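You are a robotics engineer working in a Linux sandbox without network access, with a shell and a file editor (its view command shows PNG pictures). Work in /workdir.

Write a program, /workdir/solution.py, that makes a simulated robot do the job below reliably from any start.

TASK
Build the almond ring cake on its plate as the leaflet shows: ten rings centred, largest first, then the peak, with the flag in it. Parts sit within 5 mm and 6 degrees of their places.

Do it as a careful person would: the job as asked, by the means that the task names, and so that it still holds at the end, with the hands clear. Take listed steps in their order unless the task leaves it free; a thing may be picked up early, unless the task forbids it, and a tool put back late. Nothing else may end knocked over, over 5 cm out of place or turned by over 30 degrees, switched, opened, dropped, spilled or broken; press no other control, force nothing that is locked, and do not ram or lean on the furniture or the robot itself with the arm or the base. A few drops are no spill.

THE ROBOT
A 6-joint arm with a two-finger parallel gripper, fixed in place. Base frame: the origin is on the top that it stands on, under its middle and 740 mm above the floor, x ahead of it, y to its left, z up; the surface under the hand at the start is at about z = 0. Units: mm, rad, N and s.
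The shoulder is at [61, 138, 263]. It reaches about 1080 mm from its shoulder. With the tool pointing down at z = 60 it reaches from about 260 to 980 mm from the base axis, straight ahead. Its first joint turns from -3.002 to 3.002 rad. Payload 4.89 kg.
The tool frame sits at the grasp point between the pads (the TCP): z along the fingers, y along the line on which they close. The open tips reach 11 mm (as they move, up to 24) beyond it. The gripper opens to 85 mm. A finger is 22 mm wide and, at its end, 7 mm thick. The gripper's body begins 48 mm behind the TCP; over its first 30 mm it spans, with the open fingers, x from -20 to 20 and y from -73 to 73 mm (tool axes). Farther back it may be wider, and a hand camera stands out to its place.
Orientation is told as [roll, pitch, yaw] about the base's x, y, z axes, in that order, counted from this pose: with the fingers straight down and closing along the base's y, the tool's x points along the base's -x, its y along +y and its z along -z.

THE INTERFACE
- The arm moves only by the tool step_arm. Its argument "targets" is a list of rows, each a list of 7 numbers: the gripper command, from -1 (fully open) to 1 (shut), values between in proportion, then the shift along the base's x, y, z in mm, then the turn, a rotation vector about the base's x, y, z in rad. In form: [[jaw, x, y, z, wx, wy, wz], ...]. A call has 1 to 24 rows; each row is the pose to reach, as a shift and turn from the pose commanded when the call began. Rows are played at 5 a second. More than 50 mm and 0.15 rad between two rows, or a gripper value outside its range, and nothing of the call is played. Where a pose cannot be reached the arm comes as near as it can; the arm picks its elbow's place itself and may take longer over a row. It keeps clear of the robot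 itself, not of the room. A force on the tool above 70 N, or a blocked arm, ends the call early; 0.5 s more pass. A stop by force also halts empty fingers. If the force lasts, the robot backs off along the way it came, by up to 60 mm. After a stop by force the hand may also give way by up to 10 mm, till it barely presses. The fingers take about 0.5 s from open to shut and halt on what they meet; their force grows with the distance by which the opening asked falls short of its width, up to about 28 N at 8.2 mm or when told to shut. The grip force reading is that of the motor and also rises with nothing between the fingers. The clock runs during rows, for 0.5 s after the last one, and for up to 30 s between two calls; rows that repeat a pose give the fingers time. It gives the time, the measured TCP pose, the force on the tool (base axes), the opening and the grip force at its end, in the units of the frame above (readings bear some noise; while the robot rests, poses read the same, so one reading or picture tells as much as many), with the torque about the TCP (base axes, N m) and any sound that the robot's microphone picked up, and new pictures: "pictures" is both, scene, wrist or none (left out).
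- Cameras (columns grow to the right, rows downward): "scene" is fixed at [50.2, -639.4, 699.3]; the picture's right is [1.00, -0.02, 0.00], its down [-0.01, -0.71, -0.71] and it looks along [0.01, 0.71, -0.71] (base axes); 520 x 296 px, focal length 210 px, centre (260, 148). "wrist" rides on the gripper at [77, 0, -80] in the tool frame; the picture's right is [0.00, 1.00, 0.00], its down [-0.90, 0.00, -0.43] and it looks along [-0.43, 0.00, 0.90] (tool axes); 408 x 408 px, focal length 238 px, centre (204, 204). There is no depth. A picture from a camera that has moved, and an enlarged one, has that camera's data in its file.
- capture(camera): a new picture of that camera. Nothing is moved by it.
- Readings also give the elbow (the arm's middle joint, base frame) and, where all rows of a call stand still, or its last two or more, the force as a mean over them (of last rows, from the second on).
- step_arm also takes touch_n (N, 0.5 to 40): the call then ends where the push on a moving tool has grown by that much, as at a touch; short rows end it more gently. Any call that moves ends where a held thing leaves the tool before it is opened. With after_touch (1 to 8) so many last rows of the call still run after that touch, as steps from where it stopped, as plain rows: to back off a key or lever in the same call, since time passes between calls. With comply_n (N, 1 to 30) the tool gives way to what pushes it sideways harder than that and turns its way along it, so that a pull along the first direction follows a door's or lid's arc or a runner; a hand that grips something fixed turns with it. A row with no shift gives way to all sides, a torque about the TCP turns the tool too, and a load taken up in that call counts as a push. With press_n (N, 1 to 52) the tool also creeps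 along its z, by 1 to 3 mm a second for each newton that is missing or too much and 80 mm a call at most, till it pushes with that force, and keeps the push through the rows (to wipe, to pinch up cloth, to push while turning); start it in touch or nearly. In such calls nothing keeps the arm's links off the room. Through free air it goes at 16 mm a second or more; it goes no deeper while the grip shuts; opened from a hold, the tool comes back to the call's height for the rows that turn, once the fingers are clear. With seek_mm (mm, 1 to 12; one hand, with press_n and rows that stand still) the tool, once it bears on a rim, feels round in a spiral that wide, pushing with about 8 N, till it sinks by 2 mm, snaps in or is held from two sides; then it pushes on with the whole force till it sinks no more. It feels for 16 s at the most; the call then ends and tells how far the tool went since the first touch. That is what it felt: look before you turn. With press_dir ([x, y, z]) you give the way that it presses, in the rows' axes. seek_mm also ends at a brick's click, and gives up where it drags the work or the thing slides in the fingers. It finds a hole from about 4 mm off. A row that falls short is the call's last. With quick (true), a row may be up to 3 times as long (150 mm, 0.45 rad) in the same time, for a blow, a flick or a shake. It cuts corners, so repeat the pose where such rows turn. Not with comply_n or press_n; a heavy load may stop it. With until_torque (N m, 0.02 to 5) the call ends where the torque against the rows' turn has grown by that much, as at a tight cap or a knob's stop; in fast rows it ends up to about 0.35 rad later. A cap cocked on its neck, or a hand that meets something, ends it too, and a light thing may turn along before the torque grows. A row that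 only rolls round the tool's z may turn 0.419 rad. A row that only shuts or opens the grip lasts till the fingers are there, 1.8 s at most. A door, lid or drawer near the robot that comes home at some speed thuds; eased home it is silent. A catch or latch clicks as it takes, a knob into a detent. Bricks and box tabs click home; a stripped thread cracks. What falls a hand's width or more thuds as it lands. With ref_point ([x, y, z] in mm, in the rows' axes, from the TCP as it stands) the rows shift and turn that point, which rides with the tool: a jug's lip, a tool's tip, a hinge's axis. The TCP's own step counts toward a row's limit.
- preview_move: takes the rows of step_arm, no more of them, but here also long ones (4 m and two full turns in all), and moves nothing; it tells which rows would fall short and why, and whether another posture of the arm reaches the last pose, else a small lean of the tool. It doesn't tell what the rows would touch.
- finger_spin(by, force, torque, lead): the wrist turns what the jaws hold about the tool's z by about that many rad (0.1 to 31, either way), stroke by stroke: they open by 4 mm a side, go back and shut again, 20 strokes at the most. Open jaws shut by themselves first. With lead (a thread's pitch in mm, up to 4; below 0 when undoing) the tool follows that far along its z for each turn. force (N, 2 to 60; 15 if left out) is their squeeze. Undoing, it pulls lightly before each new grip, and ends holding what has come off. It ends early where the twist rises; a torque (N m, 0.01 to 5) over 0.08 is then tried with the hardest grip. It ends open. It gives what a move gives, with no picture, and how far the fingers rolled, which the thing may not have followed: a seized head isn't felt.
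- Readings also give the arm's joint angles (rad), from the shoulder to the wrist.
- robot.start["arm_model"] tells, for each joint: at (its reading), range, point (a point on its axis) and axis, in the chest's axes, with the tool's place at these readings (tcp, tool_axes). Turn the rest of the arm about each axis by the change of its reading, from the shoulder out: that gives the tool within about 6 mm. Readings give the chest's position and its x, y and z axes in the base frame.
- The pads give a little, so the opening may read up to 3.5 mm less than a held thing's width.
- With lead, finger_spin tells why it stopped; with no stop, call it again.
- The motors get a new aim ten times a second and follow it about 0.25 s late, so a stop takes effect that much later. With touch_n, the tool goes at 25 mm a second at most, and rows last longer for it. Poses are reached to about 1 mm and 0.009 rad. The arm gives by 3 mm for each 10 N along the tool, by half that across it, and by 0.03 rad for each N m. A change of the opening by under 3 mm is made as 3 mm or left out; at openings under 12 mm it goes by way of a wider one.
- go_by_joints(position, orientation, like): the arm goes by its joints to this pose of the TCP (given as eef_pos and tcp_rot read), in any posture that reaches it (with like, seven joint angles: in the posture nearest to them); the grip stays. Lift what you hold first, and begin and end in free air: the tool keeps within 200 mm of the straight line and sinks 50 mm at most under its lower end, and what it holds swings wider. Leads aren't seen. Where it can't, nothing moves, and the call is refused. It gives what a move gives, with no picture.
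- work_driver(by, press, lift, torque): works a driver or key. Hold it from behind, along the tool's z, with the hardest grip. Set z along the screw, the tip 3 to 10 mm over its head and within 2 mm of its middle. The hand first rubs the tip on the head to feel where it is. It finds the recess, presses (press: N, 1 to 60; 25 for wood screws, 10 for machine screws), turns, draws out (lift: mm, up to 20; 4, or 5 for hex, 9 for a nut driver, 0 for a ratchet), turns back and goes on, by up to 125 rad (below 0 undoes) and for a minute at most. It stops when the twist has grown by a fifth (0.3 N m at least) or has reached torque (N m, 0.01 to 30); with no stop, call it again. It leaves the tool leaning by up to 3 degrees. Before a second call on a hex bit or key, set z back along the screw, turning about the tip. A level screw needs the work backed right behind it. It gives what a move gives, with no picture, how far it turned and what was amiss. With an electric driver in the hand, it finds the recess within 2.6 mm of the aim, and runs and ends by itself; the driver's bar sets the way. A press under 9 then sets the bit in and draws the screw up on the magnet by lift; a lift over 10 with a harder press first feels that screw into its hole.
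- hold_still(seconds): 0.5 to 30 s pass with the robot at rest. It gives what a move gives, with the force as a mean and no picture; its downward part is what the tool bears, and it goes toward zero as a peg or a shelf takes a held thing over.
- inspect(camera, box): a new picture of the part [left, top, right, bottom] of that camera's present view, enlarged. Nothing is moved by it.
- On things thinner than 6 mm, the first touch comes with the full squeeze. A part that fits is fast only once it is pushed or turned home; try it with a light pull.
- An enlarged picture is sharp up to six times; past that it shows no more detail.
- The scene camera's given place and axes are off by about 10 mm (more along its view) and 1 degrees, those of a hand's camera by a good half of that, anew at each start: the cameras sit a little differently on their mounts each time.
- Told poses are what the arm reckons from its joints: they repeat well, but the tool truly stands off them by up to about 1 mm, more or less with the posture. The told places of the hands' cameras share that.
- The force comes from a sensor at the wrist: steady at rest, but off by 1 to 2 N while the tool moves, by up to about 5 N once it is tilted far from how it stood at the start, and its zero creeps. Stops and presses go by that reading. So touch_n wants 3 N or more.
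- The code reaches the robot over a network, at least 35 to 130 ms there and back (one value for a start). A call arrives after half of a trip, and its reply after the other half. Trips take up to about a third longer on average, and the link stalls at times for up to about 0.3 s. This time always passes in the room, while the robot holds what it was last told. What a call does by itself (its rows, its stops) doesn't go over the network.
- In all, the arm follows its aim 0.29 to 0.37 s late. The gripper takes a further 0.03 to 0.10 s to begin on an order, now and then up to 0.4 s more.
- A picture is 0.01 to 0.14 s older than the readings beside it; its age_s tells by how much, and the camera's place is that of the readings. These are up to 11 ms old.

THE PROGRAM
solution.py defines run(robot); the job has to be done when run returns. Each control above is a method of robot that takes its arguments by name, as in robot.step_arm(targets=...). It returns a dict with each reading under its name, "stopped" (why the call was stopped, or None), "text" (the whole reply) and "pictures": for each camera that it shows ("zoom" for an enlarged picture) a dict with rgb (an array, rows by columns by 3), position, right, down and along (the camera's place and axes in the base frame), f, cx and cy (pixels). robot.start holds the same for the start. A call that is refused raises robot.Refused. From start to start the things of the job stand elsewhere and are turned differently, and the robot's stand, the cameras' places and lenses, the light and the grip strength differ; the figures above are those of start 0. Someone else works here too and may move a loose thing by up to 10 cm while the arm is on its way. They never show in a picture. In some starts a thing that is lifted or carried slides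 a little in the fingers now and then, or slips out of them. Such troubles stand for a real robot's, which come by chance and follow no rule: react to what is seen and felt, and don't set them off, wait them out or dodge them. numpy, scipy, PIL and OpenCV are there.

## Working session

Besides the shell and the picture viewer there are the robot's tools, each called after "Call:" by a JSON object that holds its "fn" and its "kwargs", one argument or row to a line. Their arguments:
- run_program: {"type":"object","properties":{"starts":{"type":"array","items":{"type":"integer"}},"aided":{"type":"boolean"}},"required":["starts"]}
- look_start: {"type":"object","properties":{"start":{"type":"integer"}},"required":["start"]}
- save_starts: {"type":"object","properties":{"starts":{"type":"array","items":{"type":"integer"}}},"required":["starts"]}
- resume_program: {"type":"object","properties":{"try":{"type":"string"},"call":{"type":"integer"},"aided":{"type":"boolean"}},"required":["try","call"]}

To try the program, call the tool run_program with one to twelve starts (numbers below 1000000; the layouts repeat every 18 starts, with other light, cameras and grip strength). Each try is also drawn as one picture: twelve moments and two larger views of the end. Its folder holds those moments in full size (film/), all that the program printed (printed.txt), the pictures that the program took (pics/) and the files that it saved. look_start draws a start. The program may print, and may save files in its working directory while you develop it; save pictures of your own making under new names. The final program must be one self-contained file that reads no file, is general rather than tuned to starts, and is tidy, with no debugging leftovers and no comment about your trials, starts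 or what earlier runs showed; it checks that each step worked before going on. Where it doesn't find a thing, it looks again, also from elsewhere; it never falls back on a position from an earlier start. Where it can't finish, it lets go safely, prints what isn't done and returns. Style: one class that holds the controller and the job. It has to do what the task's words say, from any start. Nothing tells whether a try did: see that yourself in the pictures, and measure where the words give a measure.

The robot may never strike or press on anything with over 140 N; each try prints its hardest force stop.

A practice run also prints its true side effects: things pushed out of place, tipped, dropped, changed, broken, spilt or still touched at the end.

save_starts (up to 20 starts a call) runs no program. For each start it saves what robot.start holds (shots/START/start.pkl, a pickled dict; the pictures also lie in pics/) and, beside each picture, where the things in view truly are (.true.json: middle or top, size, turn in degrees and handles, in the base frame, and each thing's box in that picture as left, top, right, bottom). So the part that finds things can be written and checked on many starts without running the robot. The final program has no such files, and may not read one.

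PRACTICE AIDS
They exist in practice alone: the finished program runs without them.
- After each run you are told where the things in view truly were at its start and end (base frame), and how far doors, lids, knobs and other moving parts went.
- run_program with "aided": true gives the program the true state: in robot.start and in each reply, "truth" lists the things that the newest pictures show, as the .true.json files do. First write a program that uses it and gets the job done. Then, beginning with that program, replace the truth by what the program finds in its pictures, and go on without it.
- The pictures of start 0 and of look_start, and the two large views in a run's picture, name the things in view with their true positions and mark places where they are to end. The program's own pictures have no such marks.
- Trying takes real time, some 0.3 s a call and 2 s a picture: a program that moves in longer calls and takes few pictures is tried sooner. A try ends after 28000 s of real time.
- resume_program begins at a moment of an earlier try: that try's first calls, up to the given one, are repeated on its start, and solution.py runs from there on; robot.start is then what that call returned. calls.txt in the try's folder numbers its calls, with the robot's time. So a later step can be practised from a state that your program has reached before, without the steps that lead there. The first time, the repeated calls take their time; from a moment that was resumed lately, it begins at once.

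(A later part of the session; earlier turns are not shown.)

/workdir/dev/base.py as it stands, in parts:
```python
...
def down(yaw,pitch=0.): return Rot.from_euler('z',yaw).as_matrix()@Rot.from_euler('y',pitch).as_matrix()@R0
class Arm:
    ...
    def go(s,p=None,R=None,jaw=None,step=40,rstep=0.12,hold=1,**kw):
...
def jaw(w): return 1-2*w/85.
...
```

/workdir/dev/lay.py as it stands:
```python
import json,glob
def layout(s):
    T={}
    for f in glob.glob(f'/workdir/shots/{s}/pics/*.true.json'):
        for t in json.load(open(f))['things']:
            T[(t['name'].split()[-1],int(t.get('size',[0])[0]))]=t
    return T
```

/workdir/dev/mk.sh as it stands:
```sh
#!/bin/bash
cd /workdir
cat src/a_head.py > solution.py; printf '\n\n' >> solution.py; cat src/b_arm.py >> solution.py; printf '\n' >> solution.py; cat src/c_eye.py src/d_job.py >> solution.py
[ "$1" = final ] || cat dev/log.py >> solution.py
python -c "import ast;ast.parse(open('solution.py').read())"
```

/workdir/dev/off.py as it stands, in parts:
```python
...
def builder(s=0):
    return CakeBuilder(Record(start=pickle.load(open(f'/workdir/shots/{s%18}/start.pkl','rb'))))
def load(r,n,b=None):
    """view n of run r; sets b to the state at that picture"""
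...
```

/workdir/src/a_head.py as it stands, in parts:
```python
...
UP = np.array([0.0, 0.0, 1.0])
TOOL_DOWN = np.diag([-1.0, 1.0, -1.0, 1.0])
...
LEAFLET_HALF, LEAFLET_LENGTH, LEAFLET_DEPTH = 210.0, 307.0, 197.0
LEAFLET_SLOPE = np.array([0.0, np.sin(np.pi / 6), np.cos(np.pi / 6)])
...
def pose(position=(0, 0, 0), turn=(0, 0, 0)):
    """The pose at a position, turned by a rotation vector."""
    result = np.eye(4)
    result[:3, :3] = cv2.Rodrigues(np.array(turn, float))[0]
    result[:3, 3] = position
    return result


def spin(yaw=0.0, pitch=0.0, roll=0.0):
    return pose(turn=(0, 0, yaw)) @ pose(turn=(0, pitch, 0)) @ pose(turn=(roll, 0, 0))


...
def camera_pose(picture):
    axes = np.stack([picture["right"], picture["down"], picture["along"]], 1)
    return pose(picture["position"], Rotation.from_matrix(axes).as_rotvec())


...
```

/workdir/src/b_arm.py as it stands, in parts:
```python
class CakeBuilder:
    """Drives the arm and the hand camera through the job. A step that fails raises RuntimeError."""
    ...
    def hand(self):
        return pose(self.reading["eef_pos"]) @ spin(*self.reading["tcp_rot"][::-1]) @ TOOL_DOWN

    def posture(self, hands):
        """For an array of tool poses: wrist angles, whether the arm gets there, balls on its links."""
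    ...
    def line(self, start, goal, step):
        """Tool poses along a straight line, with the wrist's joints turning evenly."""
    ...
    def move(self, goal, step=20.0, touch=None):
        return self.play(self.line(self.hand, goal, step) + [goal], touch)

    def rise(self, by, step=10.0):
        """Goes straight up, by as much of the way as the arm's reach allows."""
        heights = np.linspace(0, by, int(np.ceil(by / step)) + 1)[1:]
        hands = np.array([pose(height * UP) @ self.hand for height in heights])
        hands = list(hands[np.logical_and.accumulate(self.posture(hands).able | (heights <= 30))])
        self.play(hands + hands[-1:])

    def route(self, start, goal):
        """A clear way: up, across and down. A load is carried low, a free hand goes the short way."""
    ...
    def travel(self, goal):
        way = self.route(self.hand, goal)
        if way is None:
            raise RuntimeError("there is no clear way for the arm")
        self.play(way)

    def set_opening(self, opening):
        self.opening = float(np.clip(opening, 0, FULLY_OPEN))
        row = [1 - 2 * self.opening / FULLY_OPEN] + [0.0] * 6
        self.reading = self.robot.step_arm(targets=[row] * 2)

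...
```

```bash
cd /workdir; cat dev/base.py > solution.py; cat >> solution.py <<'E'
def tr(robot,tag):
    o=robot.capture(camera='wrist')
    print(' ',[(t['size'][0],*[int(c) for c in t['centre']],t['tilt']) for t in o['truth'] if t['name']=='almond ring' and t['size'][0]>85 and t['size'][0]<112])
    cv2.imwrite(f'{tag}.png',o['pictures']['wrist']['rgb'][:,:,::-1])
def sh(o,tag): print(tag,o['eef_pos'][2],o['contact_force'],end='')
def run(robot):
    a=Arm(robot); a.jaw=jaw(17.0)
    p=a.p.copy()
    o=a.go(p-[0,0,12.8],step=2,hold=2); sh(o,'down'); tr(robot,'a')
    o=a.go(jaw=jaw(31)); sh(o,'open'); tr(robot,'o')
    o=a.go(a.p+[0,0,30],step=10); sh(o,'up'); tr(robot,'u')
    o=a.go(jaw=1,hold=4)
    for i,z in enumerate((152,150.5,150,149.5,149,148,147,146)):
        o=a.go([p[0],p[1],z],step=3,hold=3); sh(o,f'z{z}'); tr(robot,f'd{i}')
    o=a.go(a.p+[0,0,30],step=10); sh(o,'up'); tr(robot,'u')
E
```

```text
(no output)
```

Call:
{"fn": "resume_program", "kwargs": {
  "try": "009_start0",
  "call": 165,
  "aided": true
}}

```text
start 0: the program ran to its end; ended at 338 s after 25 calls; force stops 0; side effects: none; picture: runs/012_start0/film.png
truly, at the start (base frame, mm): footed cake plate middle [650.0, -73.0, 15.0], turned 145.0 degrees; almond ring middle [408.0, -377.0, 16.0], turned -41.0 degrees; almond ring middle [942.0, 152.0, 16.0], turned 44.0 degrees; almond ring middle [240.0, -252.0, 16.0], turned 47.0 degrees; almond ring middle [555.0, -284.0, 16.0], turned -117.0 degrees; almond ring middle [822.0, 17.0, 16.0], turned 44.0 degrees; almond ring middle [811.0, 315.0, 16.0], turned 44.0 degrees; almond ring middle [774.0, 172.0, 16.0], turned 44.0 degrees; almond ring middle [398.0, -192.0, 16.0], turned -77.0 degrees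; almond ring middle [329.0, -86.0, 16.0], turned -51.0 degrees; almond ring middle [725.0, 81.0, 16.0], turned 44.0 degrees; almond peak middle [841.0, 221.0, 21.0], turned -151.0 degrees; cake flag middle [677.0, 128.0, 12.0], turned -127.0 degrees; ring cake leaflet middle [414.0, 235.0, 133.0], turned 37.0 degrees; right cooling board middle [816.0, 164.0, 14.0], turned 44.0 degrees
truly, at the end (base frame, mm): footed cake plate middle [650.0, -73.0, 15.0], turned 145.0 degrees; almond ring middle [649.0, -73.0, 38.0], turned -20.0 degrees; almond ring middle [648.0, -73.0, 54.0], turned -32.0 degrees; almond ring middle [650.0, -73.0, 70.0], turned 92.0 degrees; almond ring middle [649.0, -73.0, 86.0], turned -92.0 degrees; almond ring middle [649.0, -72.0, 102.0], turned 30.0 degrees; almond ring middle [650.0, -73.0, 118.0], turned 26.0 degrees; almond ring middle [774.0, 172.0, 16.0], turned 44.0 degrees; almond ring middle [398.0, -192.0, 16.0], turned -77.0 degrees; almond ring middle [329.0, -86.0, 16.0], turned -51.0 degrees; almond ring middle [725.0, 81.0, 16.0], turned 44.0 degrees; almond peak middle [841.0, 221.0, 21.0], turned -151.0 degrees; cake flag middle [677.0, 128.0, 12.0], turned -127.0 degrees; right cooling board middle [816.0, 164.0, 14.0], turned 44.0 degrees; left cooling board middle [414.0, -237.0, 4.0], turned 45.0 degrees; ring cake leaflet middle [418.0, 236.0, 133.0], turned 37.0 degrees
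down 139.4 [-0.3, 0.0, 0.0]  [(109.0, 649, -73, 86, 0), (99.0, 649, -73, 102, 0), (89.0, 650, -73, 120, 0)]
open 139.4 [-0.2, 0.3, 0.7]  [(109.0, 649, -73, 86, 0), (99.0, 649, -73, 102, 0), (89.0, 650, -73, 118, 0)]
up 169.3 [-0.4, 0.0, -0.1]  [(109.0, 649, -73, 86, 0), (99.0, 649, -73, 102, 0), (89.0, 650, -73, 118, 0)]
z152 152.7 [0.4, 0.0, 0.9]  [(109.0, 649, -73, 86, 0), (99.0, 649, -73, 102, 0), (89.0, 650, -73, 118, 0)]
z150.5 150.8 [-0.1, 0.1, 1.3]  [(109.0, 649, -73, 86, 0), (99.0, 649, -73, 102, 0), (89.0, 650, -73, 118, 0)]
z150 150.8 [-0.1, 0.1, 1.2]  [(109.0, 649, -73, 86, 0), (99.0, 649, -73, 102, 0), (89.0, 650, -73, 118, 0)]
z149.5 149.9 [-0.9, 0.4, 3.3]  [(109.0, 649, -73, 86, 0), (99.0, 649, -73, 102, 0), (89.0, 650, -73, 118, 0)]
z149 150.0 [-0.1, 0.1, 1.2]  [(109.0, 649, -73, 86, 0), (99.0, 649, -73, 102, 0), (89.0, 650, -73, 118, 0)]
z148 149.5 [-1.3, 0.6, 5.9]  [(109.0, 649, -73, 86, 0), (99.0, 649, -72, 102, 0), (89.0, 650, -73, 118, 0)]
z147 149.4 [-1.2, 0.6, 7.0]  [(109.0, 649, -73, 86, 0), (99.0, 649, -72, 102, 0), (89.0, 650, -73, 118, 0)]
z146 149.2 [-1.3, 0.9, 8.9]  [(109.0, 649, -73, 86, 0), (99.0, 649, -72, 102, 0), (89.0, 650, -73, 117, 0)]
up 176.0 [0.3, -0.1, -0.1]  [(109.0, 649, -73, 86, 0), (99.0, 649, -72, 102, 0), (89.0, 650, -73, 118, 0)]
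```

```bash
cd /workdir; cat runs/012_start0/printed.txt
```

```text
down 139.4 [-0.3, 0.0, 0.0]  [(109.0, 649, -73, 86, 0), (99.0, 649, -73, 102, 0), (89.0, 650, -73, 120, 0)]
open 139.4 [-0.2, 0.3, 0.7]  [(109.0, 649, -73, 86, 0), (99.0, 649, -73, 102, 0), (89.0, 650, -73, 118, 0)]
up 169.3 [-0.4, 0.0, -0.1]  [(109.0, 649, -73, 86, 0), (99.0, 649, -73, 102, 0), (89.0, 650, -73, 118, 0)]
z152 152.7 [0.4, 0.0, 0.9]  [(109.0, 649, -73, 86, 0), (99.0, 649, -73, 102, 0), (89.0, 650, -73, 118, 0)]
z150.5 150.8 [-0.1, 0.1, 1.3]  [(109.0, 649, -73, 86, 0), (99.0, 649, -73, 102, 0), (89.0, 650, -73, 118, 0)]
z150 150.8 [-0.1, 0.1, 1.2]  [(109.0, 649, -73, 86, 0), (99.0, 649, -73, 102, 0), (89.0, 650, -73, 118, 0)]
z149.5 149.9 [-0.9, 0.4, 3.3]  [(109.0, 649, -73, 86, 0), (99.0, 649, -73, 102, 0), (89.0, 650, -73, 118, 0)]
z149 150.0 [-0.1, 0.1, 1.2]  [(109.0, 649, -73, 86, 0), (99.0, 649, -73, 102, 0), (89.0, 650, -73, 118, 0)]
z148 149.5 [-1.3, 0.6, 5.9]  [(109.0, 649, -73, 86, 0), (99.0, 649, -72, 102, 0), (89.0, 650, -73, 118, 0)]
z147 149.4 [-1.2, 0.6, 7.0]  [(109.0, 649, -73, 86, 0), (99.0, 649, -72, 102, 0), (89.0, 650, -73, 118, 0)]
z146 149.2 [-1.3, 0.9, 8.9]  [(109.0, 649, -73, 86, 0), (99.0, 649, -72, 102, 0), (89.0, 650, -73, 117, 0)]
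up 176.0 [0.3, -0.1, -0.1]  [(109.0, 649, -73, 86, 0), (99.0, 649, -72, 102, 0), (89.0, 650, -73, 118, 0)]
```

```bash
cd /workdir; cat dev/base.py > solution.py; cat >> solution.py <<'E'
def tr(robot):
    o=robot.capture(camera='wrist')
    return {int(t['size'][0])+1:(np.array(t['centre']),t['tilt']) for t in o['truth'] if t['name']=='almond ring' and t['size'][0]>85 and t['size'][0]<112}
def run(robot):
    a=Arm(robot); a.jaw=jaw(17.0); rng=np.random.default_rng(0)
    yaw=0.; C=np.array([649.,-73,0])
    def at(c,yaw,z): return c*[1,1,0]+Rot.from_euler('z',yaw).apply([0,35.4,0])+[0,0,z]
    for k in range(30):
        z=139.6 if k<16 else 135.8
        yaw=yaw+rng.uniform(-.25,.25); c=C+[*rng.uniform(-1,1,2),0]
        a.go(at(c,yaw,148),down(yaw),step=5)
        o=a.go(at(c,yaw,z),step=1.5,hold=2); f=o['contact_force']
        a.go(jaw=jaw(31)); T=tr(robot)
        print(k,z,round(yaw,2),f,T)
        if np.linalg.norm(T[100][0]-[649,-73,102])>6: break
        yaw=float(np.clip(yaw+rng.uniform(-.2,.2),-.8,.8))
        a.go(at(T[90][0],yaw,137.9),down(yaw),step=2,rstep=.05,hold=2); a.go(jaw=jaw(17),hold=2); a.go(a.p+[0,0,10],step=4)
E
```

```text
(no output)
```

Call:
{"fn": "resume_program", "kwargs": {
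  "try": "009_start0",
  "call": 165,
  "aided": true
}}

```text
start 0: the program ran to its end; ended at 614 s after 210 calls; force stops 0; side effects: tower ring5 is still touched; picture: runs/013_start0/film.png
truly, at the start (base frame, mm): footed cake plate middle [650.0, -73.0, 15.0], turned 145.0 degrees; almond ring middle [408.0, -377.0, 16.0], turned -41.0 degrees; almond ring middle [942.0, 152.0, 16.0], turned 44.0 degrees; almond ring middle [240.0, -252.0, 16.0], turned 47.0 degrees; almond ring middle [555.0, -284.0, 16.0], turned -117.0 degrees; almond ring middle [822.0, 17.0, 16.0], turned 44.0 degrees; almond ring middle [811.0, 315.0, 16.0], turned 44.0 degrees; almond ring middle [774.0, 172.0, 16.0], turned 44.0 degrees; almond ring middle [398.0, -192.0, 16.0], turned -77.0 degrees; almond ring middle [329.0, -86.0, 16.0], turned -51.0 degrees; almond ring middle [725.0, 81.0, 16.0], turned 44.0 degrees; almond peak middle [841.0, 221.0, 21.0], turned -151.0 degrees; cake flag middle [677.0, 128.0, 12.0], turned -127.0 degrees; ring cake leaflet middle [414.0, 235.0, 133.0], turned 37.0 degrees; right cooling board middle [816.0, 164.0, 14.0], turned 44.0 degrees
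truly, at the end (base frame, mm): footed cake plate middle [650.0, -73.0, 15.0], turned 145.0 degrees; almond ring middle [649.0, -73.0, 38.0], turned -20.0 degrees; almond ring middle [648.0, -73.0, 54.0], turned -32.0 degrees; almond ring middle [650.0, -73.0, 70.0], turned 92.0 degrees; almond ring middle [649.0, -73.0, 86.0], turned -92.0 degrees; almond ring middle [650.0, -68.0, 102.0], turned 30.0 degrees; almond ring middle [648.0, -71.0, 128.0], turned -12.0 degrees; almond ring middle [774.0, 172.0, 16.0], turned 44.0 degrees; almond ring middle [398.0, -192.0, 16.0], turned -77.0 degrees; almond ring middle [329.0, -86.0, 16.0], turned -51.0 degrees; almond ring middle [725.0, 81.0, 16.0], turned 44.0 degrees; almond peak middle [841.0, 221.0, 21.0], turned -151.0 degrees; cake flag middle [677.0, 128.0, 12.0], turned -127.0 degrees; right cooling board middle [816.0, 164.0, 14.0], turned 44.0 degrees; left cooling board middle [414.0, -237.0, 4.0], turned 45.0 degrees; ring cake leaflet middle [418.0, 236.0, 133.0], turned 37.0 degrees
100: (array([649., -71., 102.]), 0), 90: (array([650., -72., 118.]), 0)}
13 139.6 -0.21 [0.0, 0.1, 0.5] {110: (array([649., -73.,  86.]), 0), 100: (array([649., -71., 102.]), 0), 90: (array([648., -73., 118.]), 0)}
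14 139.6 -0.38 [0.0, 0.0, 0.3] {110: (array([649., -73.,  86.]), 0), 100: (array([649., -71., 102.]), 0), 90: (array([649., -73., 118.]), 0)}
15 139.6 -0.6 [-0.1, 0.8, 0.8] {110: (array([649., -73.,  86.]), 0), 100: (array([649., -71., 102.]), 0), 90: (array([648., -73., 118.]), 0)}
16 135.8 -0.67 [-0.3, 0.2, 3.5] {110: (array([649., -73.,  86.]), 0), 100: (array([649., -71., 102.]), 0), 90: (array([650., -73., 118.]), 0)}
17 135.8 -0.56 [-0.5, 0.5, 3.3] {110: (array([649., -73.,  86.]), 0), 100: (array([649., -71., 102.]), 0), 90: (array([648., -73., 118.]), 0)}
18 135.8 -0.42 [-0.2, 0.2, 3.2] {110: (array([649., -73.,  86.]), 0), 100: (array([649., -70., 102.]), 0), 90: (array([650., -72., 118.]), 0)}
19 135.8 -0.39 [-0.9, 0.4, 4.1] {110: (array([649., -73.,  86.]), 0), 100: (array([650., -70., 102.]), 0), 90: (array([650., -71., 118.]), 0)}
20 135.8 -0.28 [-0.8, 0.6, 3.2] {110: (array([649., -73.,  86.]), 0), 100: (array([650., -70., 102.]), 0), 90: (array([649., -72., 118.]), 0)}
21 135.8 -0.21 [-0.2, 0.2, 3.1] {110: (array([649., -73.,  86.]), 0), 100: (array([650., -70., 102.]), 0), 90: (array([649., -72., 118.]), 0)}
22 135.8 -0.23 [-0.3, 0.1, 3.5] {110: (array([649., -73.,  86.]), 0), 100: (array([650., -70., 102.]), 0), 90: (array([649., -72., 118.]), 0)}
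23 135.8 -0.28 [-0.5, 0.7, 3.8] {110: (array([649., -73.,  86.]), 0), 100: (array([650., -70., 102.]), 0), 90: (array([650., -71., 118.]), 0)}
24 135.8 -0.28 [-1.2, 0.4, 4.0] {110: (array([649., -73.,  86.]), 0), 100: (array([650., -69., 102.]), 0), 90: (array([650., -71., 118.]), 0)}
25 135.8 -0.16 [-0.6, 0.5, 3.3] {110: (array([649., -73.,  86.]), 0), 100: (array([650., -69., 102.]), 0), 90: (array([648., -72., 118.]), 0)}
26 135.8 -0.1 [-0.2, 0.1, 1.1] {110: (array([649., -73.,  86.]), 0), 100: (array([650., -69., 102.]), 0), 90: (array([649., -72., 118.]), 0)}
27 135.8 -0.16 [-0.4, 0.5, 2.1] {110: (array([649., -73.,  86.]), 0), 100: (array([650., -68., 102.]), 0), 90: (array([649., -72., 118.]), 0)}
28 135.8 -0.24 [-0.2, 0.4, 2.1] {110: (array([649., -73.,  86.]), 0), 100: (array([650., -68., 102.]), 0), 90: (array([648., -72., 118.]), 0)}
29 135.8 -0.02 [-1.1, 0.8, 6.1] {110: (array([649., -73.,  86.]), 0), 100: (array([650., -68., 102.]), 0), 90: (array([648., -72., 118.]), 0)}
```

```bash
cd /workdir; sed 's/array//g; s/np.float64//g' runs/013_start0/printed.txt
```

```text
0 139.6 0.07 [-0.4, -0.1, 0.4] {110: (([649., -73.,  86.]), 0), 100: (([649., -73., 102.]), 0), 90: (([648., -73., 118.]), 0)}
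1 139.6 0.03 [-0.3, 0.1, 0.6] {110: (([649., -73.,  86.]), 0), 100: (([649., -73., 102.]), 0), 90: (([650., -72., 118.]), 0)}
2 139.6 0.15 [-0.5, 0.1, 0.0] {110: (([649., -73.,  86.]), 0), 100: (([649., -73., 102.]), 0), 90: (([649., -71., 118.]), 0)}
3 139.6 0.13 [0.1, 0.3, 0.6] {110: (([649., -73.,  86.]), 0), 100: (([649., -72., 102.]), 0), 90: (([648., -72., 118.]), 0)}
4 139.6 0.18 [-0.1, 0.5, -0.1] {110: (([649., -73.,  86.]), 0), 100: (([649., -72., 102.]), 0), 90: (([648., -73., 118.]), 0)}
5 139.6 -0.09 [-0.3, 0.1, -0.5] {110: (([649., -73.,  86.]), 0), 100: (([649., -72., 102.]), 0), 90: (([648., -72., 118.]), 0)}
6 139.6 0.03 [0.1, 0.2, 0.1] {110: (([649., -73.,  86.]), 0), 100: (([649., -72., 102.]), 0), 90: (([649., -71., 118.]), 0)}
7 139.6 0.31 [-0.7, -0.3, -0.1] {110: (([649., -73.,  86.]), 0), 100: (([649., -72., 102.]), 0), 90: (([649., -72., 118.]), 0)}
8 139.6 0.09 [-0.1, 0.4, 0.4] {110: (([649., -73.,  86.]), 0), 100: (([649., -72., 102.]), 0), 90: (([650., -73., 118.]), 0)}
9 139.6 0.0 [0.1, 0.3, 0.1] {110: (([649., -73.,  86.]), 0), 100: (([649., -72., 102.]), 0), 90: (([650., -71., 118.]), 0)}
10 139.6 -0.02 [-0.3, 0.8, -0.1] {110: (([649., -73.,  86.]), 0), 100: (([649., -72., 102.]), 0), 90: (([649., -71., 118.]), 0)}
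11 139.6 -0.14 [0.0, -0.2, 0.1] {110: (([649., -73.,  86.]), 0), 100: (([649., -71., 102.]), 0), 90: (([650., -73., 118.]), 0)}
12 139.6 -0.3 [-0.2, 0.7, 0.0] {110: (([649., -73.,  86.]), 0), 100: (([649., -71., 102.]), 0), 90: (([650., -72., 118.]), 0)}
13 139.6 -0.21 [0.0, 0.1, 0.5] {110: (([649., -73.,  86.]), 0), 100: (([649., -71., 102.]), 0), 90: (([648., -73., 118.]), 0)}
14 139.6 -0.38 [0.0, 0.0, 0.3] {110: (([649., -73.,  86.]), 0), 100: (([649., -71., 102.]), 0), 90: (([649., -73., 118.]), 0)}
15 139.6 -0.6 [-0.1, 0.8, 0.8] {110: (([649., -73.,  86.]), 0), 100: (([649., -71., 102.]), 0), 90: (([648., -73., 118.]), 0)}
16 135.8 -0.67 [-0.3, 0.2, 3.5] {110: (([649., -73.,  86.]), 0), 100: (([649., -71., 102.]), 0), 90: (([650., -73., 118.]), 0)}
17 135.8 -0.56 [-0.5, 0.5, 3.3] {110: (([649., -73.,  86.]), 0), 100: (([649., -71., 102.]), 0), 90: (([648., -73., 118.]), 0)}
18 135.8 -0.42 [-0.2, 0.2, 3.2] {110: (([649., -73.,  86.]), 0), 100: (([649., -70., 102.]), 0), 90: (([650., -72., 118.]), 0)}
19 135.8 -0.39 [-0.9, 0.4, 4.1] {110: (([649., -73.,  86.]), 0), 100: (([650., -70., 102.]), 0), 90: (([650., -71., 118.]), 0)}
20 135.8 -0.28 [-0.8, 0.6, 3.2] {110: (([649., -73.,  86.]), 0), 100: (([650., -70., 102.]), 0), 90: (([649., -72., 118.]), 0)}
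21 135.8 -0.21 [-0.2, 0.2, 3.1] {110: (([649., -73.,  86.]), 0), 100: (([650., -70., 102.]), 0), 90: (([649., -72., 118.]), 0)}
22 135.8 -0.23 [-0.3, 0.1, 3.5] {110: (([649., -73.,  86.]), 0), 100: (([650., -70., 102.]), 0), 90: (([649., -72., 118.]), 0)}
23 135.8 -0.28 [-0.5, 0.7, 3.8] {110: (([649., -73.,  86.]), 0), 100: (([650., -70., 102.]), 0), 90: (([650., -71., 118.]), 0)}
24 135.8 -0.28 [-1.2, 0.4, 4.0] {110: (([649., -73.,  86.]), 0), 100: (([650., -69., 102.]), 0), 90: (([650., -71., 118.]), 0)}
25 135.8 -0.16 [-0.6, 0.5, 3.3] {110: (([649., -73.,  86.]), 0), 100: (([650., -69., 102.]), 0), 90: (([648., -72., 118.]), 0)}
26 135.8 -0.1 [-0.2, 0.1, 1.1] {110: (([649., -73.,  86.]), 0), 100: (([650., -69., 102.]), 0), 90: (([649., -72., 118.]), 0)}
27 135.8 -0.16 [-0.4, 0.5, 2.1] {110: (([649., -73.,  86.]), 0), 100: (([650., -68., 102.]), 0), 90: (([649., -72., 118.]), 0)}
28 135.8 -0.24 [-0.2, 0.4, 2.1] {110: (([649., -73.,  86.]), 0), 100: (([650., -68., 102.]), 0), 90: (([648., -72., 118.]), 0)}
29 135.8 -0.02 [-1.1, 0.8, 6.1] {110: (([649., -73.,  86.]), 0), 100: (([650., -68., 102.]), 0), 90: (([648., -72., 118.]), 0)}
```

```bash
cd /workdir; cp dev/keep_solution.py solution.py; python - <<'E'
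exec(open('dev/lay.py').read())
import numpy as np
T=layout(10)
for k,t in T.items():
    if k[0] not in('ring',): print(k,{a:b for a,b in t.items() if a not in('box',)})
for s in range(18):
    T=layout(s); t=[v for k,v in T.items() if k[0]=='leaflet'][0]
    print(s,t['centre'],t['yaw'],[k[0] for k in T if k[0] not in('ring','plate','peak','flag','leaflet','board')])
E
cat dev/leaf2.py | head -40
```

```text
('plate', 190) {'name': 'footed cake plate', 'centre': [561.0, 34.0, 15.0], 'size': [190.0, 190.0, 30.0], 'yaw': 47.0, 'tilt': 0, 'foot_top_z': [0.0, 30.0]}
('peak', 38) {'name': 'almond peak', 'centre': [719.0, 228.0, 21.0], 'size': [38.0, 38.0, 25.0], 'yaw': 100.0, 'tilt': 0, 'foot_top_z': [8.0, 33.0]}
('flag', 42) {'name': 'cake flag', 'centre': [661.0, 187.0, 42.0], 'size': [42.0, 13.0, 66.0], 'yaw': 45.0, 'tilt': 0, 'foot_top_z': [9.0, 75.0]}
('leaflet', 420) {'name': 'ring cake leaflet', 'centre': [372.0, 160.0, 133.0], 'size': [420.0, 193.0, 265.0], 'yaw': 42.0, 'tilt': 0, 'foot_top_z': [0.0, 265.0]}
('board', 310) {'name': 'right cooling board', 'centre': [817.0, 166.0, 14.0], 'size': [310.0, 340.0, 28.0], 'yaw': 45.0, 'tilt': 0, 'foot_top_z': [0.0, 28.0]}
0 [414.0, 235.0, 133.0] 37.0 []
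1 [413.0, 227.0, 133.0] 51.0 []
2 [410.0, 208.0, 133.0] 42.0 []
3 [385.0, 199.0, 133.0] 50.0 []
4 [361.0, 177.0, 133.0] 50.0 ['basin']
5 [387.0, 208.0, 133.0] 41.0 []
6 [376.0, 169.0, 133.0] 45.0 []
7 [360.0, 174.0, 133.0] 44.0 ['t-shirt', 'basin']
8 [421.0, 236.0, 133.0] 44.0 []
9 [411.0, 218.0, 133.0] 53.0 []
10 [372.0, 160.0, 133.0] 42.0 []
11 [373.0, 191.0, 133.0] 48.0 []
12 [406.0, 218.0, 133.0] 49.0 []
13 [337.0, 158.0, 133.0] 51.0 ['t-shirt', 'basin']
14 [375.0, 168.0, 133.0] 46.0 []
15 [365.0, 167.0, 133.0] 42.0 []
16 [401.0, 195.0, 133.0] 47.0 []
17 [377.0, 195.0, 133.0] 41.0 ['t-shirt', 'basin']
import sys; sys.path.insert(0,'dev')
from meas import *
y=np.radians(37);ex=np.array([np.cos(y),np.sin(y),0]);ey=np.array([-np.sin(y),np.cos(y),0]);O=np.array([414,235,0.])
lean=np.radians(30)
up=ey*np.sin(lean)+np.array([0,0,np.cos(lean)])
ims=[ortho(v,O-ey*100+up*150,ex,-up,220,160,1.8) for v in (load('leafC'),load('leaf','runs/003_start0/'))]
for im in ims:
    for x in range(-200,201,50): cv2.line(im,(int((x+220)*1.8),0),(int((x+220)*1.8),600),(0,255,0) if x else (255,0,0),1)
    for s in range(0,301,50): cv2.line(im,(0,int((310-s)*1.8)),(900,int((310-s)*1.8)),(0,255,0),1)
cv2.imwrite('dev/m2.png',np.hstack(ims)[...,::-1])
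```

Call:
{"fn": "look_start", "kwargs": {
  "start": 10
}}

```text
clock: 0.0
eef_pos: [478.0, 200.3, 273.3]
tcp_rot: [0.0, 0.0, 0.002]
contact_force: [0.0, 0.0, 0.0]
moment: [0.0, 0.0, 0.0]
opening: 85.2
gripper_force: 0.1
joint angles: [0.154, -0.019, 0.0, 2.046, 2.026, 1.571, 0.152]
elbow: [51.1, 6.1, 688.0]
chest position: [-0.0, -0.0, 263.0]
chest axes: [[1.0, 0.0, 0.0], [0.0, 1.0, 0.0], [0.0, 0.0, 1.0]]
pictures: runs/014_start10/pics/000_scene.png, runs/014_start10/pics/000_wrist.png
```

```bash
cd /workdir; python - <<'E'
import cv2,numpy as np,glob
a=cv2.imread('runs/014_start10/pics/000_scene.png'); print(a.shape)
fs=sorted(glob.glob('runs/009_start10/film/*'));print(fs)
b=cv2.imread(fs[-1]); print(b.shape)
a=cv2.resize(a,None,fx=2.4,fy=2.4,interpolation=cv2.INTER_CUBIC)
cv2.imwrite('dev/m.png',a)
E
```

```text
(296, 520, 3)
['runs/009_start10/film/00_0s.png', 'runs/009_start10/film/01_7s.png', 'runs/009_start10/film/02_13s.png', 'runs/009_start10/film/03_13s.png', 'runs/009_start10/film/04_20s.png', 'runs/009_start10/film/05_29s.png', 'runs/009_start10/film/06_34s.png', 'runs/009_start10/film/07_40s.png', 'runs/009_start10/film/08_47s.png', 'runs/009_start10/film/09_47s.png', 'runs/009_start10/film/10_56s.png', 'runs/009_start10/film/11_56s.png']
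(400, 640, 3)
```

View /workdir/dev/m.png

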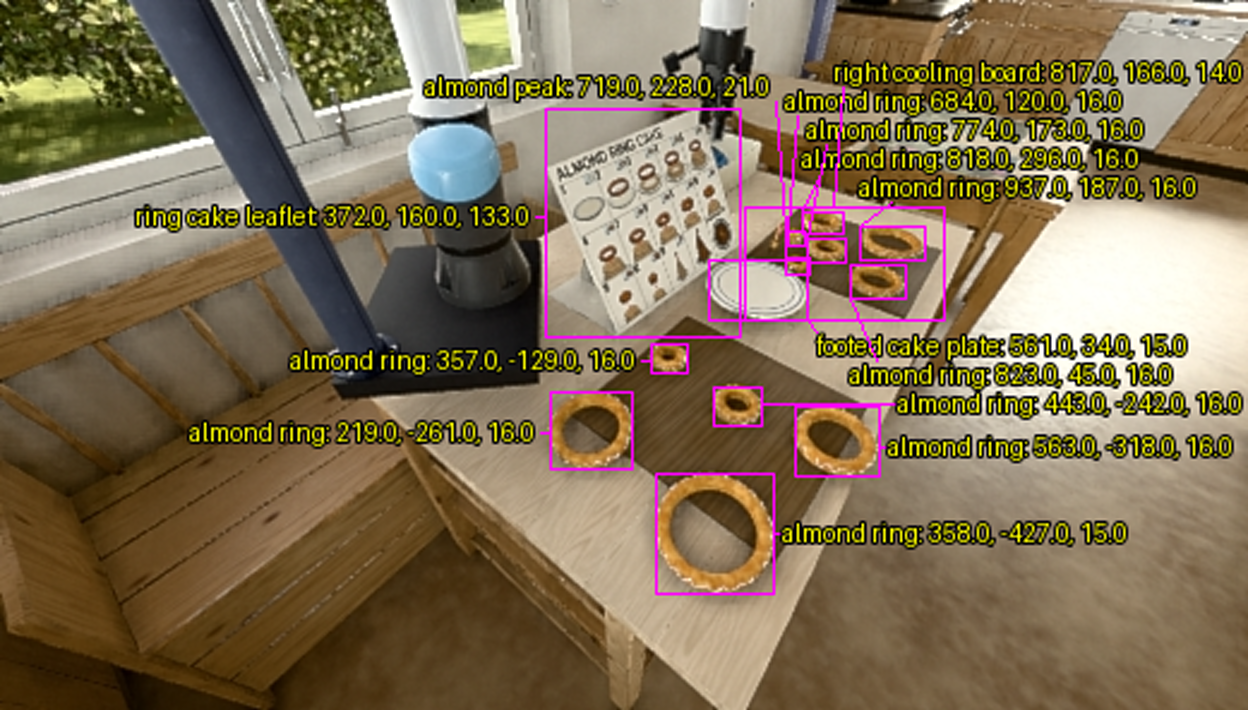

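View /workdir/runs/009_start10/film.png

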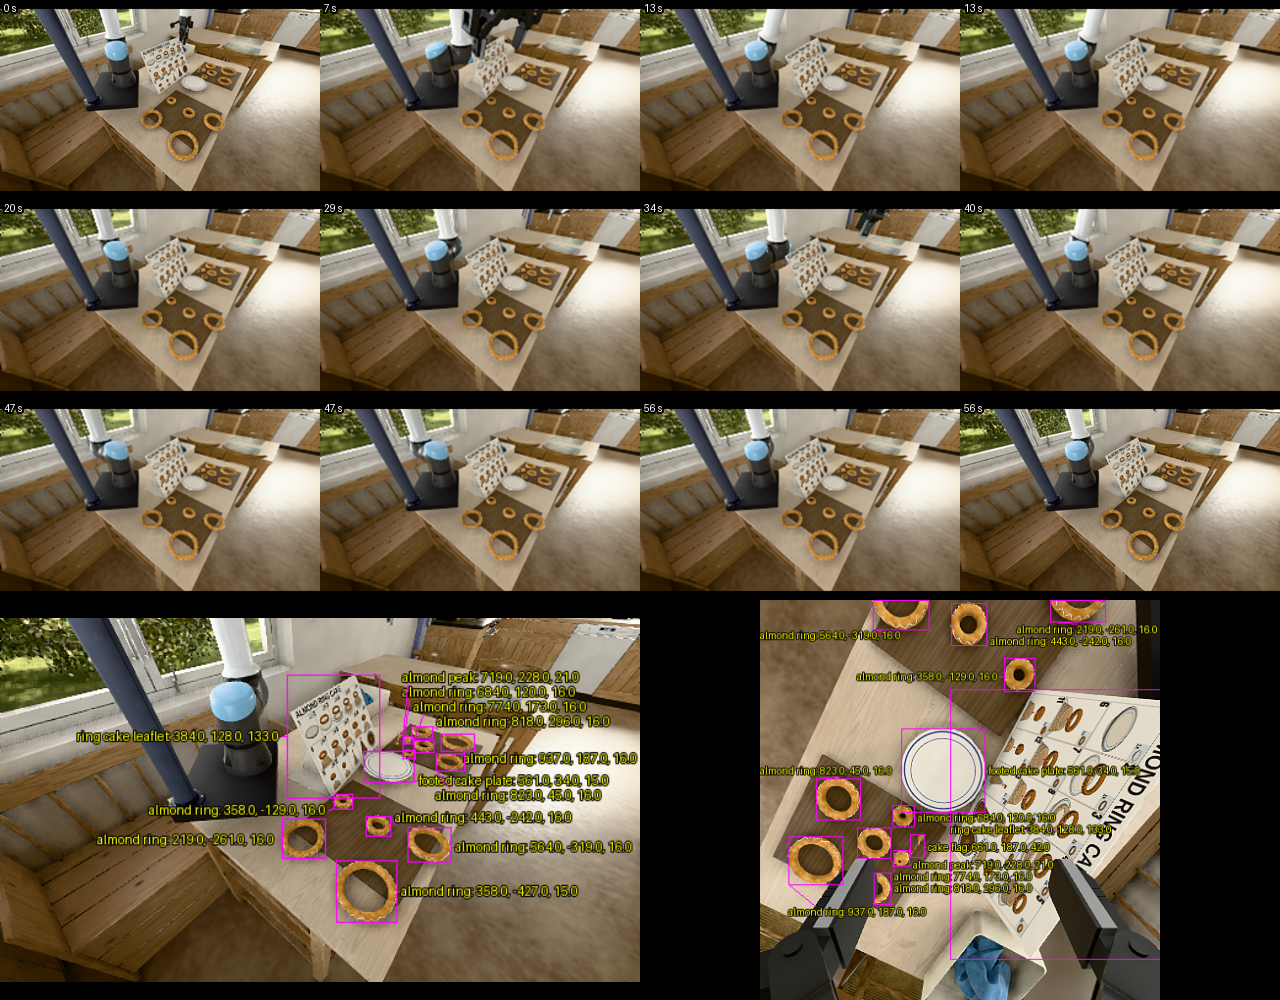

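```bash
cd /workdir; dev/mk.sh final; cat >> solution.py <<'E'

def run(robot):
    np.set_printoptions(precision=1, suppress=True, linewidth=200)
    b = CakeBuilder(robot)
    def tr(tag, truth=None):
        o = robot.capture(camera='scene')
        t = [t for t in o['truth'] if 'leaflet' in t['name']][0]
        r = b.reading
        print(tag, t['centre'], t['yaw'], t['tilt'], t['foot_top_z'], 'F', r['contact_force'], r['moment'], r['opening'], r['gripper_force'], r['stopped'])
        cv2.imwrite(tag+'.png', robot.capture(camera='wrist')['pictures']['wrist']['rgb'][..., ::-1])
        return pose((*t['centre'][:2], 0)) @ spin(np.radians(t['yaw'])) @ pose((0, -96.5, 0))
    b.leaflet = tr('start')
    b.rise(150, 40)
    grips = np.array([b.leaflet @ pose(LEAFLET_LENGTH * LEAFLET_SLOPE) @ spin(0, 0, -np.pi / 6) @ spin(turn) @ TOOL_DOWN @ pose((0, 0, 5)) for turn in (0, np.pi)])
    P = b.posture(grips); print(P.able, P.angles * 57.3)
    g = grips[np.argmin(abs(P.angles[:, 3]))]
    b.opening = 45
    b.travel(g @ pose((0, 0, -65))); tr('hover')
    b.move(g, 5, 4); tr('in')
    b.set_opening(0); b.set_opening(0); tr('shut')
    up = pose(4 * UP) @ g
    b.move(up, 2); tr('up')
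    far = pose(b.leaflet[:3, 0] * 135) @ up
    b.move(far, 5, 6); tr('far')
    b.move(pose(-4 * UP) @ far, 2, 4); tr('down')
    b.set_opening(45); tr('open')
    b.move(b.hand @ pose((0, 0, -65)), 10); tr('out')
E
```

```text
(no output)
```

Call:
{"fn": "run_program", "kwargs": {
  "starts": [13],
  "aided": true
}}

```text
start 13: the program crashed; ended at 6 s after 8 calls; force stops 0; side effects: none; picture: runs/015_start13/film.png
truly, at the start (base frame, mm): footed cake plate middle [548.0, 12.0, 15.0], turned 46.0 degrees; almond ring middle [360.0, -384.0, 16.0], turned 42.0 degrees; almond ring middle [969.0, 153.0, 16.0], turned -6.0 degrees; almond ring middle [286.0, -230.0, 16.0], turned 45.0 degrees; almond ring middle [579.0, -227.0, 16.0], turned -111.0 degrees; almond ring middle [807.0, 37.0, 16.0], turned 113.0 degrees; almond ring middle [788.0, 331.0, 16.0], turned 87.0 degrees; almond ring middle [774.0, 173.0, 16.0], turned 45.0 degrees; almond ring middle [437.0, -260.0, 16.0], turned 40.0 degrees; almond ring middle [371.0, -99.0, 16.0], turned 143.0 degrees; almond ring middle [714.0, 99.0, 16.0], turned 65.0 degrees; almond peak middle [711.0, 251.0, 21.0], turned 45.0 degrees; cake flag middle [919.0, 315.0, 6.0], turned 132.0 degrees; blue t-shirt middle [588.0, 622.0, 37.0], its own corners (two of the hem, then the upper outer ends) [[630.0, 643.0, 5.0], [595.0, 601.0, 5.0], [532.0, 539.0, 5.0], [584.0, 691.0, 5.0]], the middle of its top edge [566.0, 602.0, 61.0], 19% lying open; washing basin middle [590.0, 612.0, 43.0], turned 45.0 degrees; ring cake leaflet middle [337.0, 158.0, 133.0], turned 51.0 degrees
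truly, at the end (base frame, mm): footed cake plate middle [548.0, 12.0, 15.0], turned 46.0 degrees; almond ring middle [360.0, -384.0, 16.0], turned 42.0 degrees; almond ring middle [969.0, 153.0, 16.0], turned -6.0 degrees; almond ring middle [286.0, -230.0, 16.0], turned 45.0 degrees; almond ring middle [579.0, -227.0, 16.0], turned -111.0 degrees; almond ring middle [807.0, 37.0, 16.0], turned 113.0 degrees; almond ring middle [788.0, 331.0, 16.0], turned 87.0 degrees; almond ring middle [774.0, 173.0, 16.0], turned 45.0 degrees; almond ring middle [437.0, -260.0, 16.0], turned 40.0 degrees; almond ring middle [371.0, -99.0, 16.0], turned 143.0 degrees; almond ring middle [714.0, 99.0, 16.0], turned 65.0 degrees; almond peak middle [711.0, 251.0, 21.0], turned 45.0 degrees; ring cake leaflet middle [337.0, 158.0, 133.0], turned 51.0 degrees
start [337.0, 158.0, 133.0] 51.0 0 [0.0, 265.0] F [0.0, 0.0, 0.0] [0.0, 0.0, 0.0] 85.1 0.0 None
[ True  True] [[  36.1   -8.5  -28.9   17.1]
 [  36.1   -8.5  -28.9 -162.9]]
hover [337.0, 158.0, 133.0] 51.0 0 [0.0, 265.0] F [0.0, -0.3, 0.2] [0.1, 0.02, 0.0] 45.2 0.0 None
Traceback (most recent call last):
  File "solution.py", line 1186, in run
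    b.move(g, 5, 4); tr('in')
    ~~~~~~^^^^^^^^^
  File "solution.py", line 449, in move
    return self.play(self.line(self.hand, goal, step) + [goal], touch)
           ~~~~~~~~~^^^^^^^^^^^^^^^^^^^^^^^^^^^^^^^^^^^^^^^^^^^^^^^^^^
  File "solution.py", line 427, in play
    self.reading = self.robot.step_arm(targets=np.array(rows).tolist(), **extra)
                   ~~~~~~~~~~~~~~~~~~~^^^^^^^^^^^^^^^^^^^^^^^^^^^^^^^^^^^^^^^^^^
Refused: row 1 steps farther than a row can; nothing moved
```

```bash
cd /workdir; cat runs/015_start13/printed.txt; python - <<'E'
exec(open('dev/lay.py').read())
for k,t in layout(13).items():
    if k[0] in('basin','t-shirt','board'): print(t)
E
```

```text
start [337.0, 158.0, 133.0] 51.0 0 [0.0, 265.0] F [0.0, 0.0, 0.0] [0.0, 0.0, 0.0] 85.1 0.0 None
[ True  True] [[  36.1   -8.5  -28.9   17.1]
 [  36.1   -8.5  -28.9 -162.9]]
hover [337.0, 158.0, 133.0] 51.0 0 [0.0, 265.0] F [0.0, -0.3, 0.2] [0.1, 0.02, 0.0] 45.2 0.0 None
Traceback (most recent call last):
  File "solution.py", line 1186, in run
    b.move(g, 5, 4); tr('in')
    ~~~~~~^^^^^^^^^
  File "solution.py", line 449, in move
    return self.play(self.line(self.hand, goal, step) + [goal], touch)
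           ~~~~~~~~~^^^^^^^^^^^^^^^^^^^^^^^^^^^^^^^^^^^^^^^^^^^^^^^^^^
  File "solution.py", line 427, in play
    self.reading = self.robot.step_arm(targets=np.array(rows).tolist(), **extra)
                   ~~~~~~~~~~~~~~~~~~~^^^^^^^^^^^^^^^^^^^^^^^^^^^^^^^^^^^^^^^^^^
Refused: row 1 steps farther than a row can; nothing moved
{'name': 'blue t-shirt', 'centre': [588.0, 622.0, 37.0], 'corners': [[676.0, 677.0, 12.0], [536.0, 695.0, 51.0], [513.0, 538.0, 13.0], [640.0, 523.0, 6.0]], 'top_z': 118.0, 'own_corners': [[630.0, 643.0, 5.0], [595.0, 601.0, 5.0], [532.0, 539.0, 5.0], [584.0, 691.0, 5.0]], 'lies_open': 0.19, 'neck': [566.0, 602.0, 61.0], 'box': [170, 96, 192, 112]}
{'name': 'washing basin', 'centre': [590.0, 612.0, 43.0], 'size': [295.0, 225.0, 85.0], 'yaw': 45.0, 'tilt': 0, 'foot_top_z': [0.0, 85.0], 'box': [156, 92, 201, 121]}
```

```bash
cd /workdir; cat runs/015_start13/calls.txt; ls runs/015_start13/pics; cat runs/015_start13/pics/*7*.json | head -c 900
```

```text
1 0.0 s capture
2 0.1 s capture
3 1.8 s step_arm
4 4.7 s step_arm
5 4.7 s capture
6 4.8 s capture
7 5.7 s step_arm
000_scene.json
000_scene.png
000_wrist.json
000_wrist.png
001_scene.json
001_scene.png
002_wrist.json
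002_wrist.png
005_scene.json
005_scene.png
006_wrist.json
006_wrist.pngcat: 'runs/015_start13/pics/*7*.json': No such file or directory
```

View /workdir/runs/015_start13/hover.png

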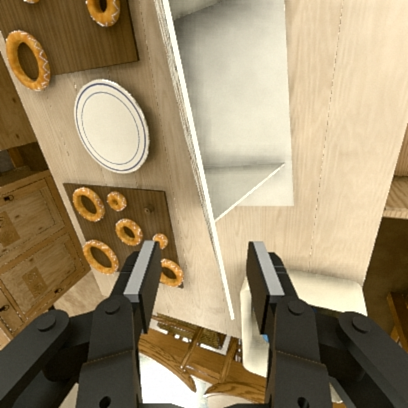

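```bash
cd /workdir; cat runs/015_start13/pics/006_wrist.json | head -c 700; python - <<'E'
exec(open('dev/off.py').read())
b=builder(13); st=b.reading
print(st['eef_pos'],st['tcp_rot'],st['joint angles'])
j=json.load(open('runs/015_start13/pics/006_wrist.json'))
H=camera_pose(j)@b.hand_in_camera
print(H[:3,3], b.posture(H[None]).angles*57.3)
L=pose((337,158,0))@spin(np.radians(51))@pose((0,-96.5,0)); b.leaflet=L
g=L@pose(LEAFLET_LENGTH * LEAFLET_SLOPE) @ spin(0, 0, -np.pi / 6) @ TOOL_DOWN @ pose((0, 0, 5))
h=g@pose((0,0,-65)); print(h[:3,3],b.posture(h[None]).angles*57.3)
s=pose(150*UP)@b.hand
w=b.route(s,h); print(len(w)); 
for x in w: print(x[:3,3],b.posture(x[None]).angles*57.3)
print(len(b.line(H,g,5)))
E
```

```text
{"position": [224.4, 236.4, 424.5], "right": [-0.5716, 0.7268, -0.3809], "down": [0.5647, 0.6852, 0.4599], "along": [0.5953, 0.0478, -0.8021], "f": 237.9, "cx": 204.0, "cy": 204.0, "age_s": 0.022}[428.9, 436.8, 330.9] [0.0, 0.0, 0.0] [0.634, 0.187, 0.0, 1.662, 1.848, 1.571, 0.634]
[307.  265.7 356.2] [[ 40.5  -3.7 -22.5  -0.7]]
[269.4 212.8 317.8] [[ 42.7  -4.8 -29.7   9.6]]
15
[416.6 419.6 468.4] [[ 36.6  -0.4  -2.3 -32.5]]
[404.4 402.3 455.8] [[ 36.9  -0.8  -4.6 -28.9]]
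[392.1 385.1 443.3] [[ 37.3  -1.2  -6.8 -25.2]]
[379.8 367.9 430.7] [[ 37.7  -1.6  -9.1 -21.6]]
[367.5 350.6 418.2] [[ 38.1  -2.  -11.4 -18. ]]
[355.3 333.4 405.6] [[ 38.5  -2.4 -13.7 -14.4]]
[343.  316.2 393.1] [[ 39.   -2.8 -15.9 -10.8]]
[330.7 298.9 380.6] [[ 39.5  -3.2 -18.2  -7.3]]
[318.5 281.7 368. ] [[ 40.   -3.6 -20.5  -3.8]]
[306.2 264.5 355.5] [[ 40.6  -3.9 -22.8  -0.4]]
[293.9 247.2 342.9] [[ 41.3  -4.2 -25.1   3. ]]
[281.7 230.  330.4] [[ 41.9  -4.5 -27.4   6.3]]
[269.4 212.8 317.8] [[ 42.7  -4.8 -29.7   9.6]]
[269.4 212.8 317.8] [[ 42.7  -4.8 -29.7   9.6]]
[269.4 212.8 317.8] [[ 42.7  -4.8 -29.7   9.6]]
25
```

```bash
cd /workdir; dev/mk.sh final; cat >> solution.py <<'E'

def run(robot):
    np.set_printoptions(precision=1, suppress=True, linewidth=200)
    b = CakeBuilder(robot)
    print(robot.start['arm_model']['range'], b.arm)
    b.leaflet = pose((337,158,0))@spin(np.radians(51))@pose((0,-96.5,0))
    b.rise(150, 40)
    g=b.leaflet@pose(LEAFLET_LENGTH * LEAFLET_SLOPE) @ spin(0, 0, -np.pi / 6) @ TOOL_DOWN @ pose((0, 0, 5))
    h=g@pose((0,0,-65))
    def rows(hands):
        now=b.hand
        return np.array([[0, *(hand[:3, 3] - now[:3, 3]), *Rotation.from_matrix(hand[:3, :3] @ now[:3, :3].T).as_rotvec()] for hand in hands]).tolist()
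    print(robot.preview_move(targets=rows(b.route(b.hand,h)))['text'])
    b.opening = 45
    b.travel(h); print(b.reading['text'])
E
```

```text
(no output)
```

Call:
{"fn": "run_program", "kwargs": {
  "starts": [13],
  "aided": true
}}

```text
start 13: the program ran to its end; ended at 5 s after 3 calls; force stops 0; side effects: none; picture: runs/016_start13/film.png
truly, at the start (base frame, mm): footed cake plate middle [548.0, 12.0, 15.0], turned 46.0 degrees; almond ring middle [360.0, -384.0, 16.0], turned 42.0 degrees; almond ring middle [969.0, 153.0, 16.0], turned -6.0 degrees; almond ring middle [286.0, -230.0, 16.0], turned 45.0 degrees; almond ring middle [579.0, -227.0, 16.0], turned -111.0 degrees; almond ring middle [807.0, 37.0, 16.0], turned 113.0 degrees; almond ring middle [788.0, 331.0, 16.0], turned 87.0 degrees; almond ring middle [774.0, 173.0, 16.0], turned 45.0 degrees; almond ring middle [437.0, -260.0, 16.0], turned 40.0 degrees; almond ring middle [371.0, -99.0, 16.0], turned 143.0 degrees; almond ring middle [714.0, 99.0, 16.0], turned 65.0 degrees; almond peak middle [711.0, 251.0, 21.0], turned 45.0 degrees; cake flag middle [919.0, 315.0, 6.0], turned 132.0 degrees; blue t-shirt middle [588.0, 622.0, 37.0], its own corners (two of the hem, then the upper outer ends) [[630.0, 643.0, 5.0], [595.0, 601.0, 5.0], [532.0, 539.0, 5.0], [584.0, 691.0, 5.0]], the middle of its top edge [566.0, 602.0, 61.0], 19% lying open; washing basin middle [590.0, 612.0, 43.0], turned 45.0 degrees; ring cake leaflet middle [337.0, 158.0, 133.0], turned 51.0 degrees
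truly, at the end (base frame, mm): footed cake plate middle [548.0, 12.0, 15.0], turned 46.0 degrees; almond ring middle [360.0, -384.0, 16.0], turned 42.0 degrees; almond ring middle [969.0, 153.0, 16.0], turned -6.0 degrees; almond ring middle [286.0, -230.0, 16.0], turned 45.0 degrees; almond ring middle [579.0, -227.0, 16.0], turned -111.0 degrees; almond ring middle [807.0, 37.0, 16.0], turned 113.0 degrees; almond ring middle [788.0, 331.0, 16.0], turned 87.0 degrees; almond ring middle [774.0, 173.0, 16.0], turned 45.0 degrees; almond ring middle [437.0, -260.0, 16.0], turned 40.0 degrees; almond ring middle [371.0, -99.0, 16.0], turned 143.0 degrees; almond ring middle [714.0, 99.0, 16.0], turned 65.0 degrees; almond peak middle [711.0, 251.0, 21.0], turned 45.0 degrees; ring cake leaflet middle [337.0, 158.0, 133.0], turned 51.0 degrees
[[-2.96706, 2.96706], [-1.65806, 1.95477], [0.0, 0.0], [0.03491, 2.86234], [-1.15192, 4.76475], [-2.96706, 2.96706], [-3.05433, 3.05433]] namespace(base=array([ 60. ,   0.2, 263. ]), upper=np.float64(425.0070207688086), fore=np.float64(392.0459297642497), upper_offset=np.float64(138.00759), fore_offset=np.float64(6.996720000000001), offset=np.float64(133.97239000000002), wrist=np.float64(99.9048), hand=np.float64(242.05598000000003), limits=array([[-3. ,  3. ],
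       [-1.7,  2. ],
       [ 0. ,  2.9],
       [-1.2,  4.8],
       [-3. ,  3. ],
       [-3.1,  3.1]]))
would fall short: row 11, 12, 13, 14, 15 (row 11: the arm would meet the robot's body; short by 26.0 mm and 0.087 rad; no clear posture reaches the last pose from here; it does with the tool turned by [-0.244, -0.035, -0.087] rad about the base axes)
clock: 4.6
eef_pos: [306.6, 264.9, 356.1]
tcp_rot: [-0.393, -0.073, 0.702]
contact_force: [-0.1, -0.4, -0.1]
moment: [0.1, 0.0, 0.0]
opening: 45.2
gripper_force: 0.0
joint angles: [0.707, -0.326, 0.0, 2.138, 1.881, 1.965, 0.007]
elbow: [-48.0, -83.0, 666.0]
out of reach, approached as far as the arm can: row 11 (row 11: the arm would meet the robot's body; short by 26.0 mm and 0.087 rad)
joints allow a turn about the tool's z of: [2.967, -2.967]
chest position: [0.0, 0.2, 263.0]
chest axes: [[1.0, 0.0, 0.0], [0.0, 1.0, 0.0], [0.0, 0.0, 1.0]]
```

```bash
cd /workdir; dev/mk.sh final; cat >> solution.py <<'E'

def run(robot):
    import re
    b = CakeBuilder(robot); A=b.arm
    def rows(hands):
        now=b.hand
        return np.array([[0, *(hand[:3, 3] - now[:3, 3]), *Rotation.from_matrix(hand[:3, :3] @ now[:3, :3].T).as_rotvec()] for hand in hands]).tolist()
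    for roll in (0,-0.5,0.5):
      for swing in (-80,-40,0,20,40,60):
        line=f'roll {roll} swing {swing}:'
        for high in (20,130,260,450):
            outs=np.arange(480,90,-20)
            hands=[pose(A.base)@spin(np.radians(swing))@pose((o+A.wrist,A.offset,high))@spin(0,0,roll)@TOOL_DOWN@pose((0,0,A.hand)) for o in outs]
            t=robot.preview_move(targets=rows(hands))['text']
            m=re.search(r'\(row (\d+): ([^;)]*)',t)
            if m:
                o=outs[int(m[1])-1]; d=np.hypot(o,high)
                lean=np.arctan2(o,high)-np.arccos(np.clip((A.upper**2+d*d-A.fore**2)/(2*A.upper*d),-1,1))
                line+=f' | h{high} out{o} lean{lean:.2f} {m[2][-12:]}'
            else: line+=f' | h{high} ok'
        print(line)
E
```

```text
(no output)
```

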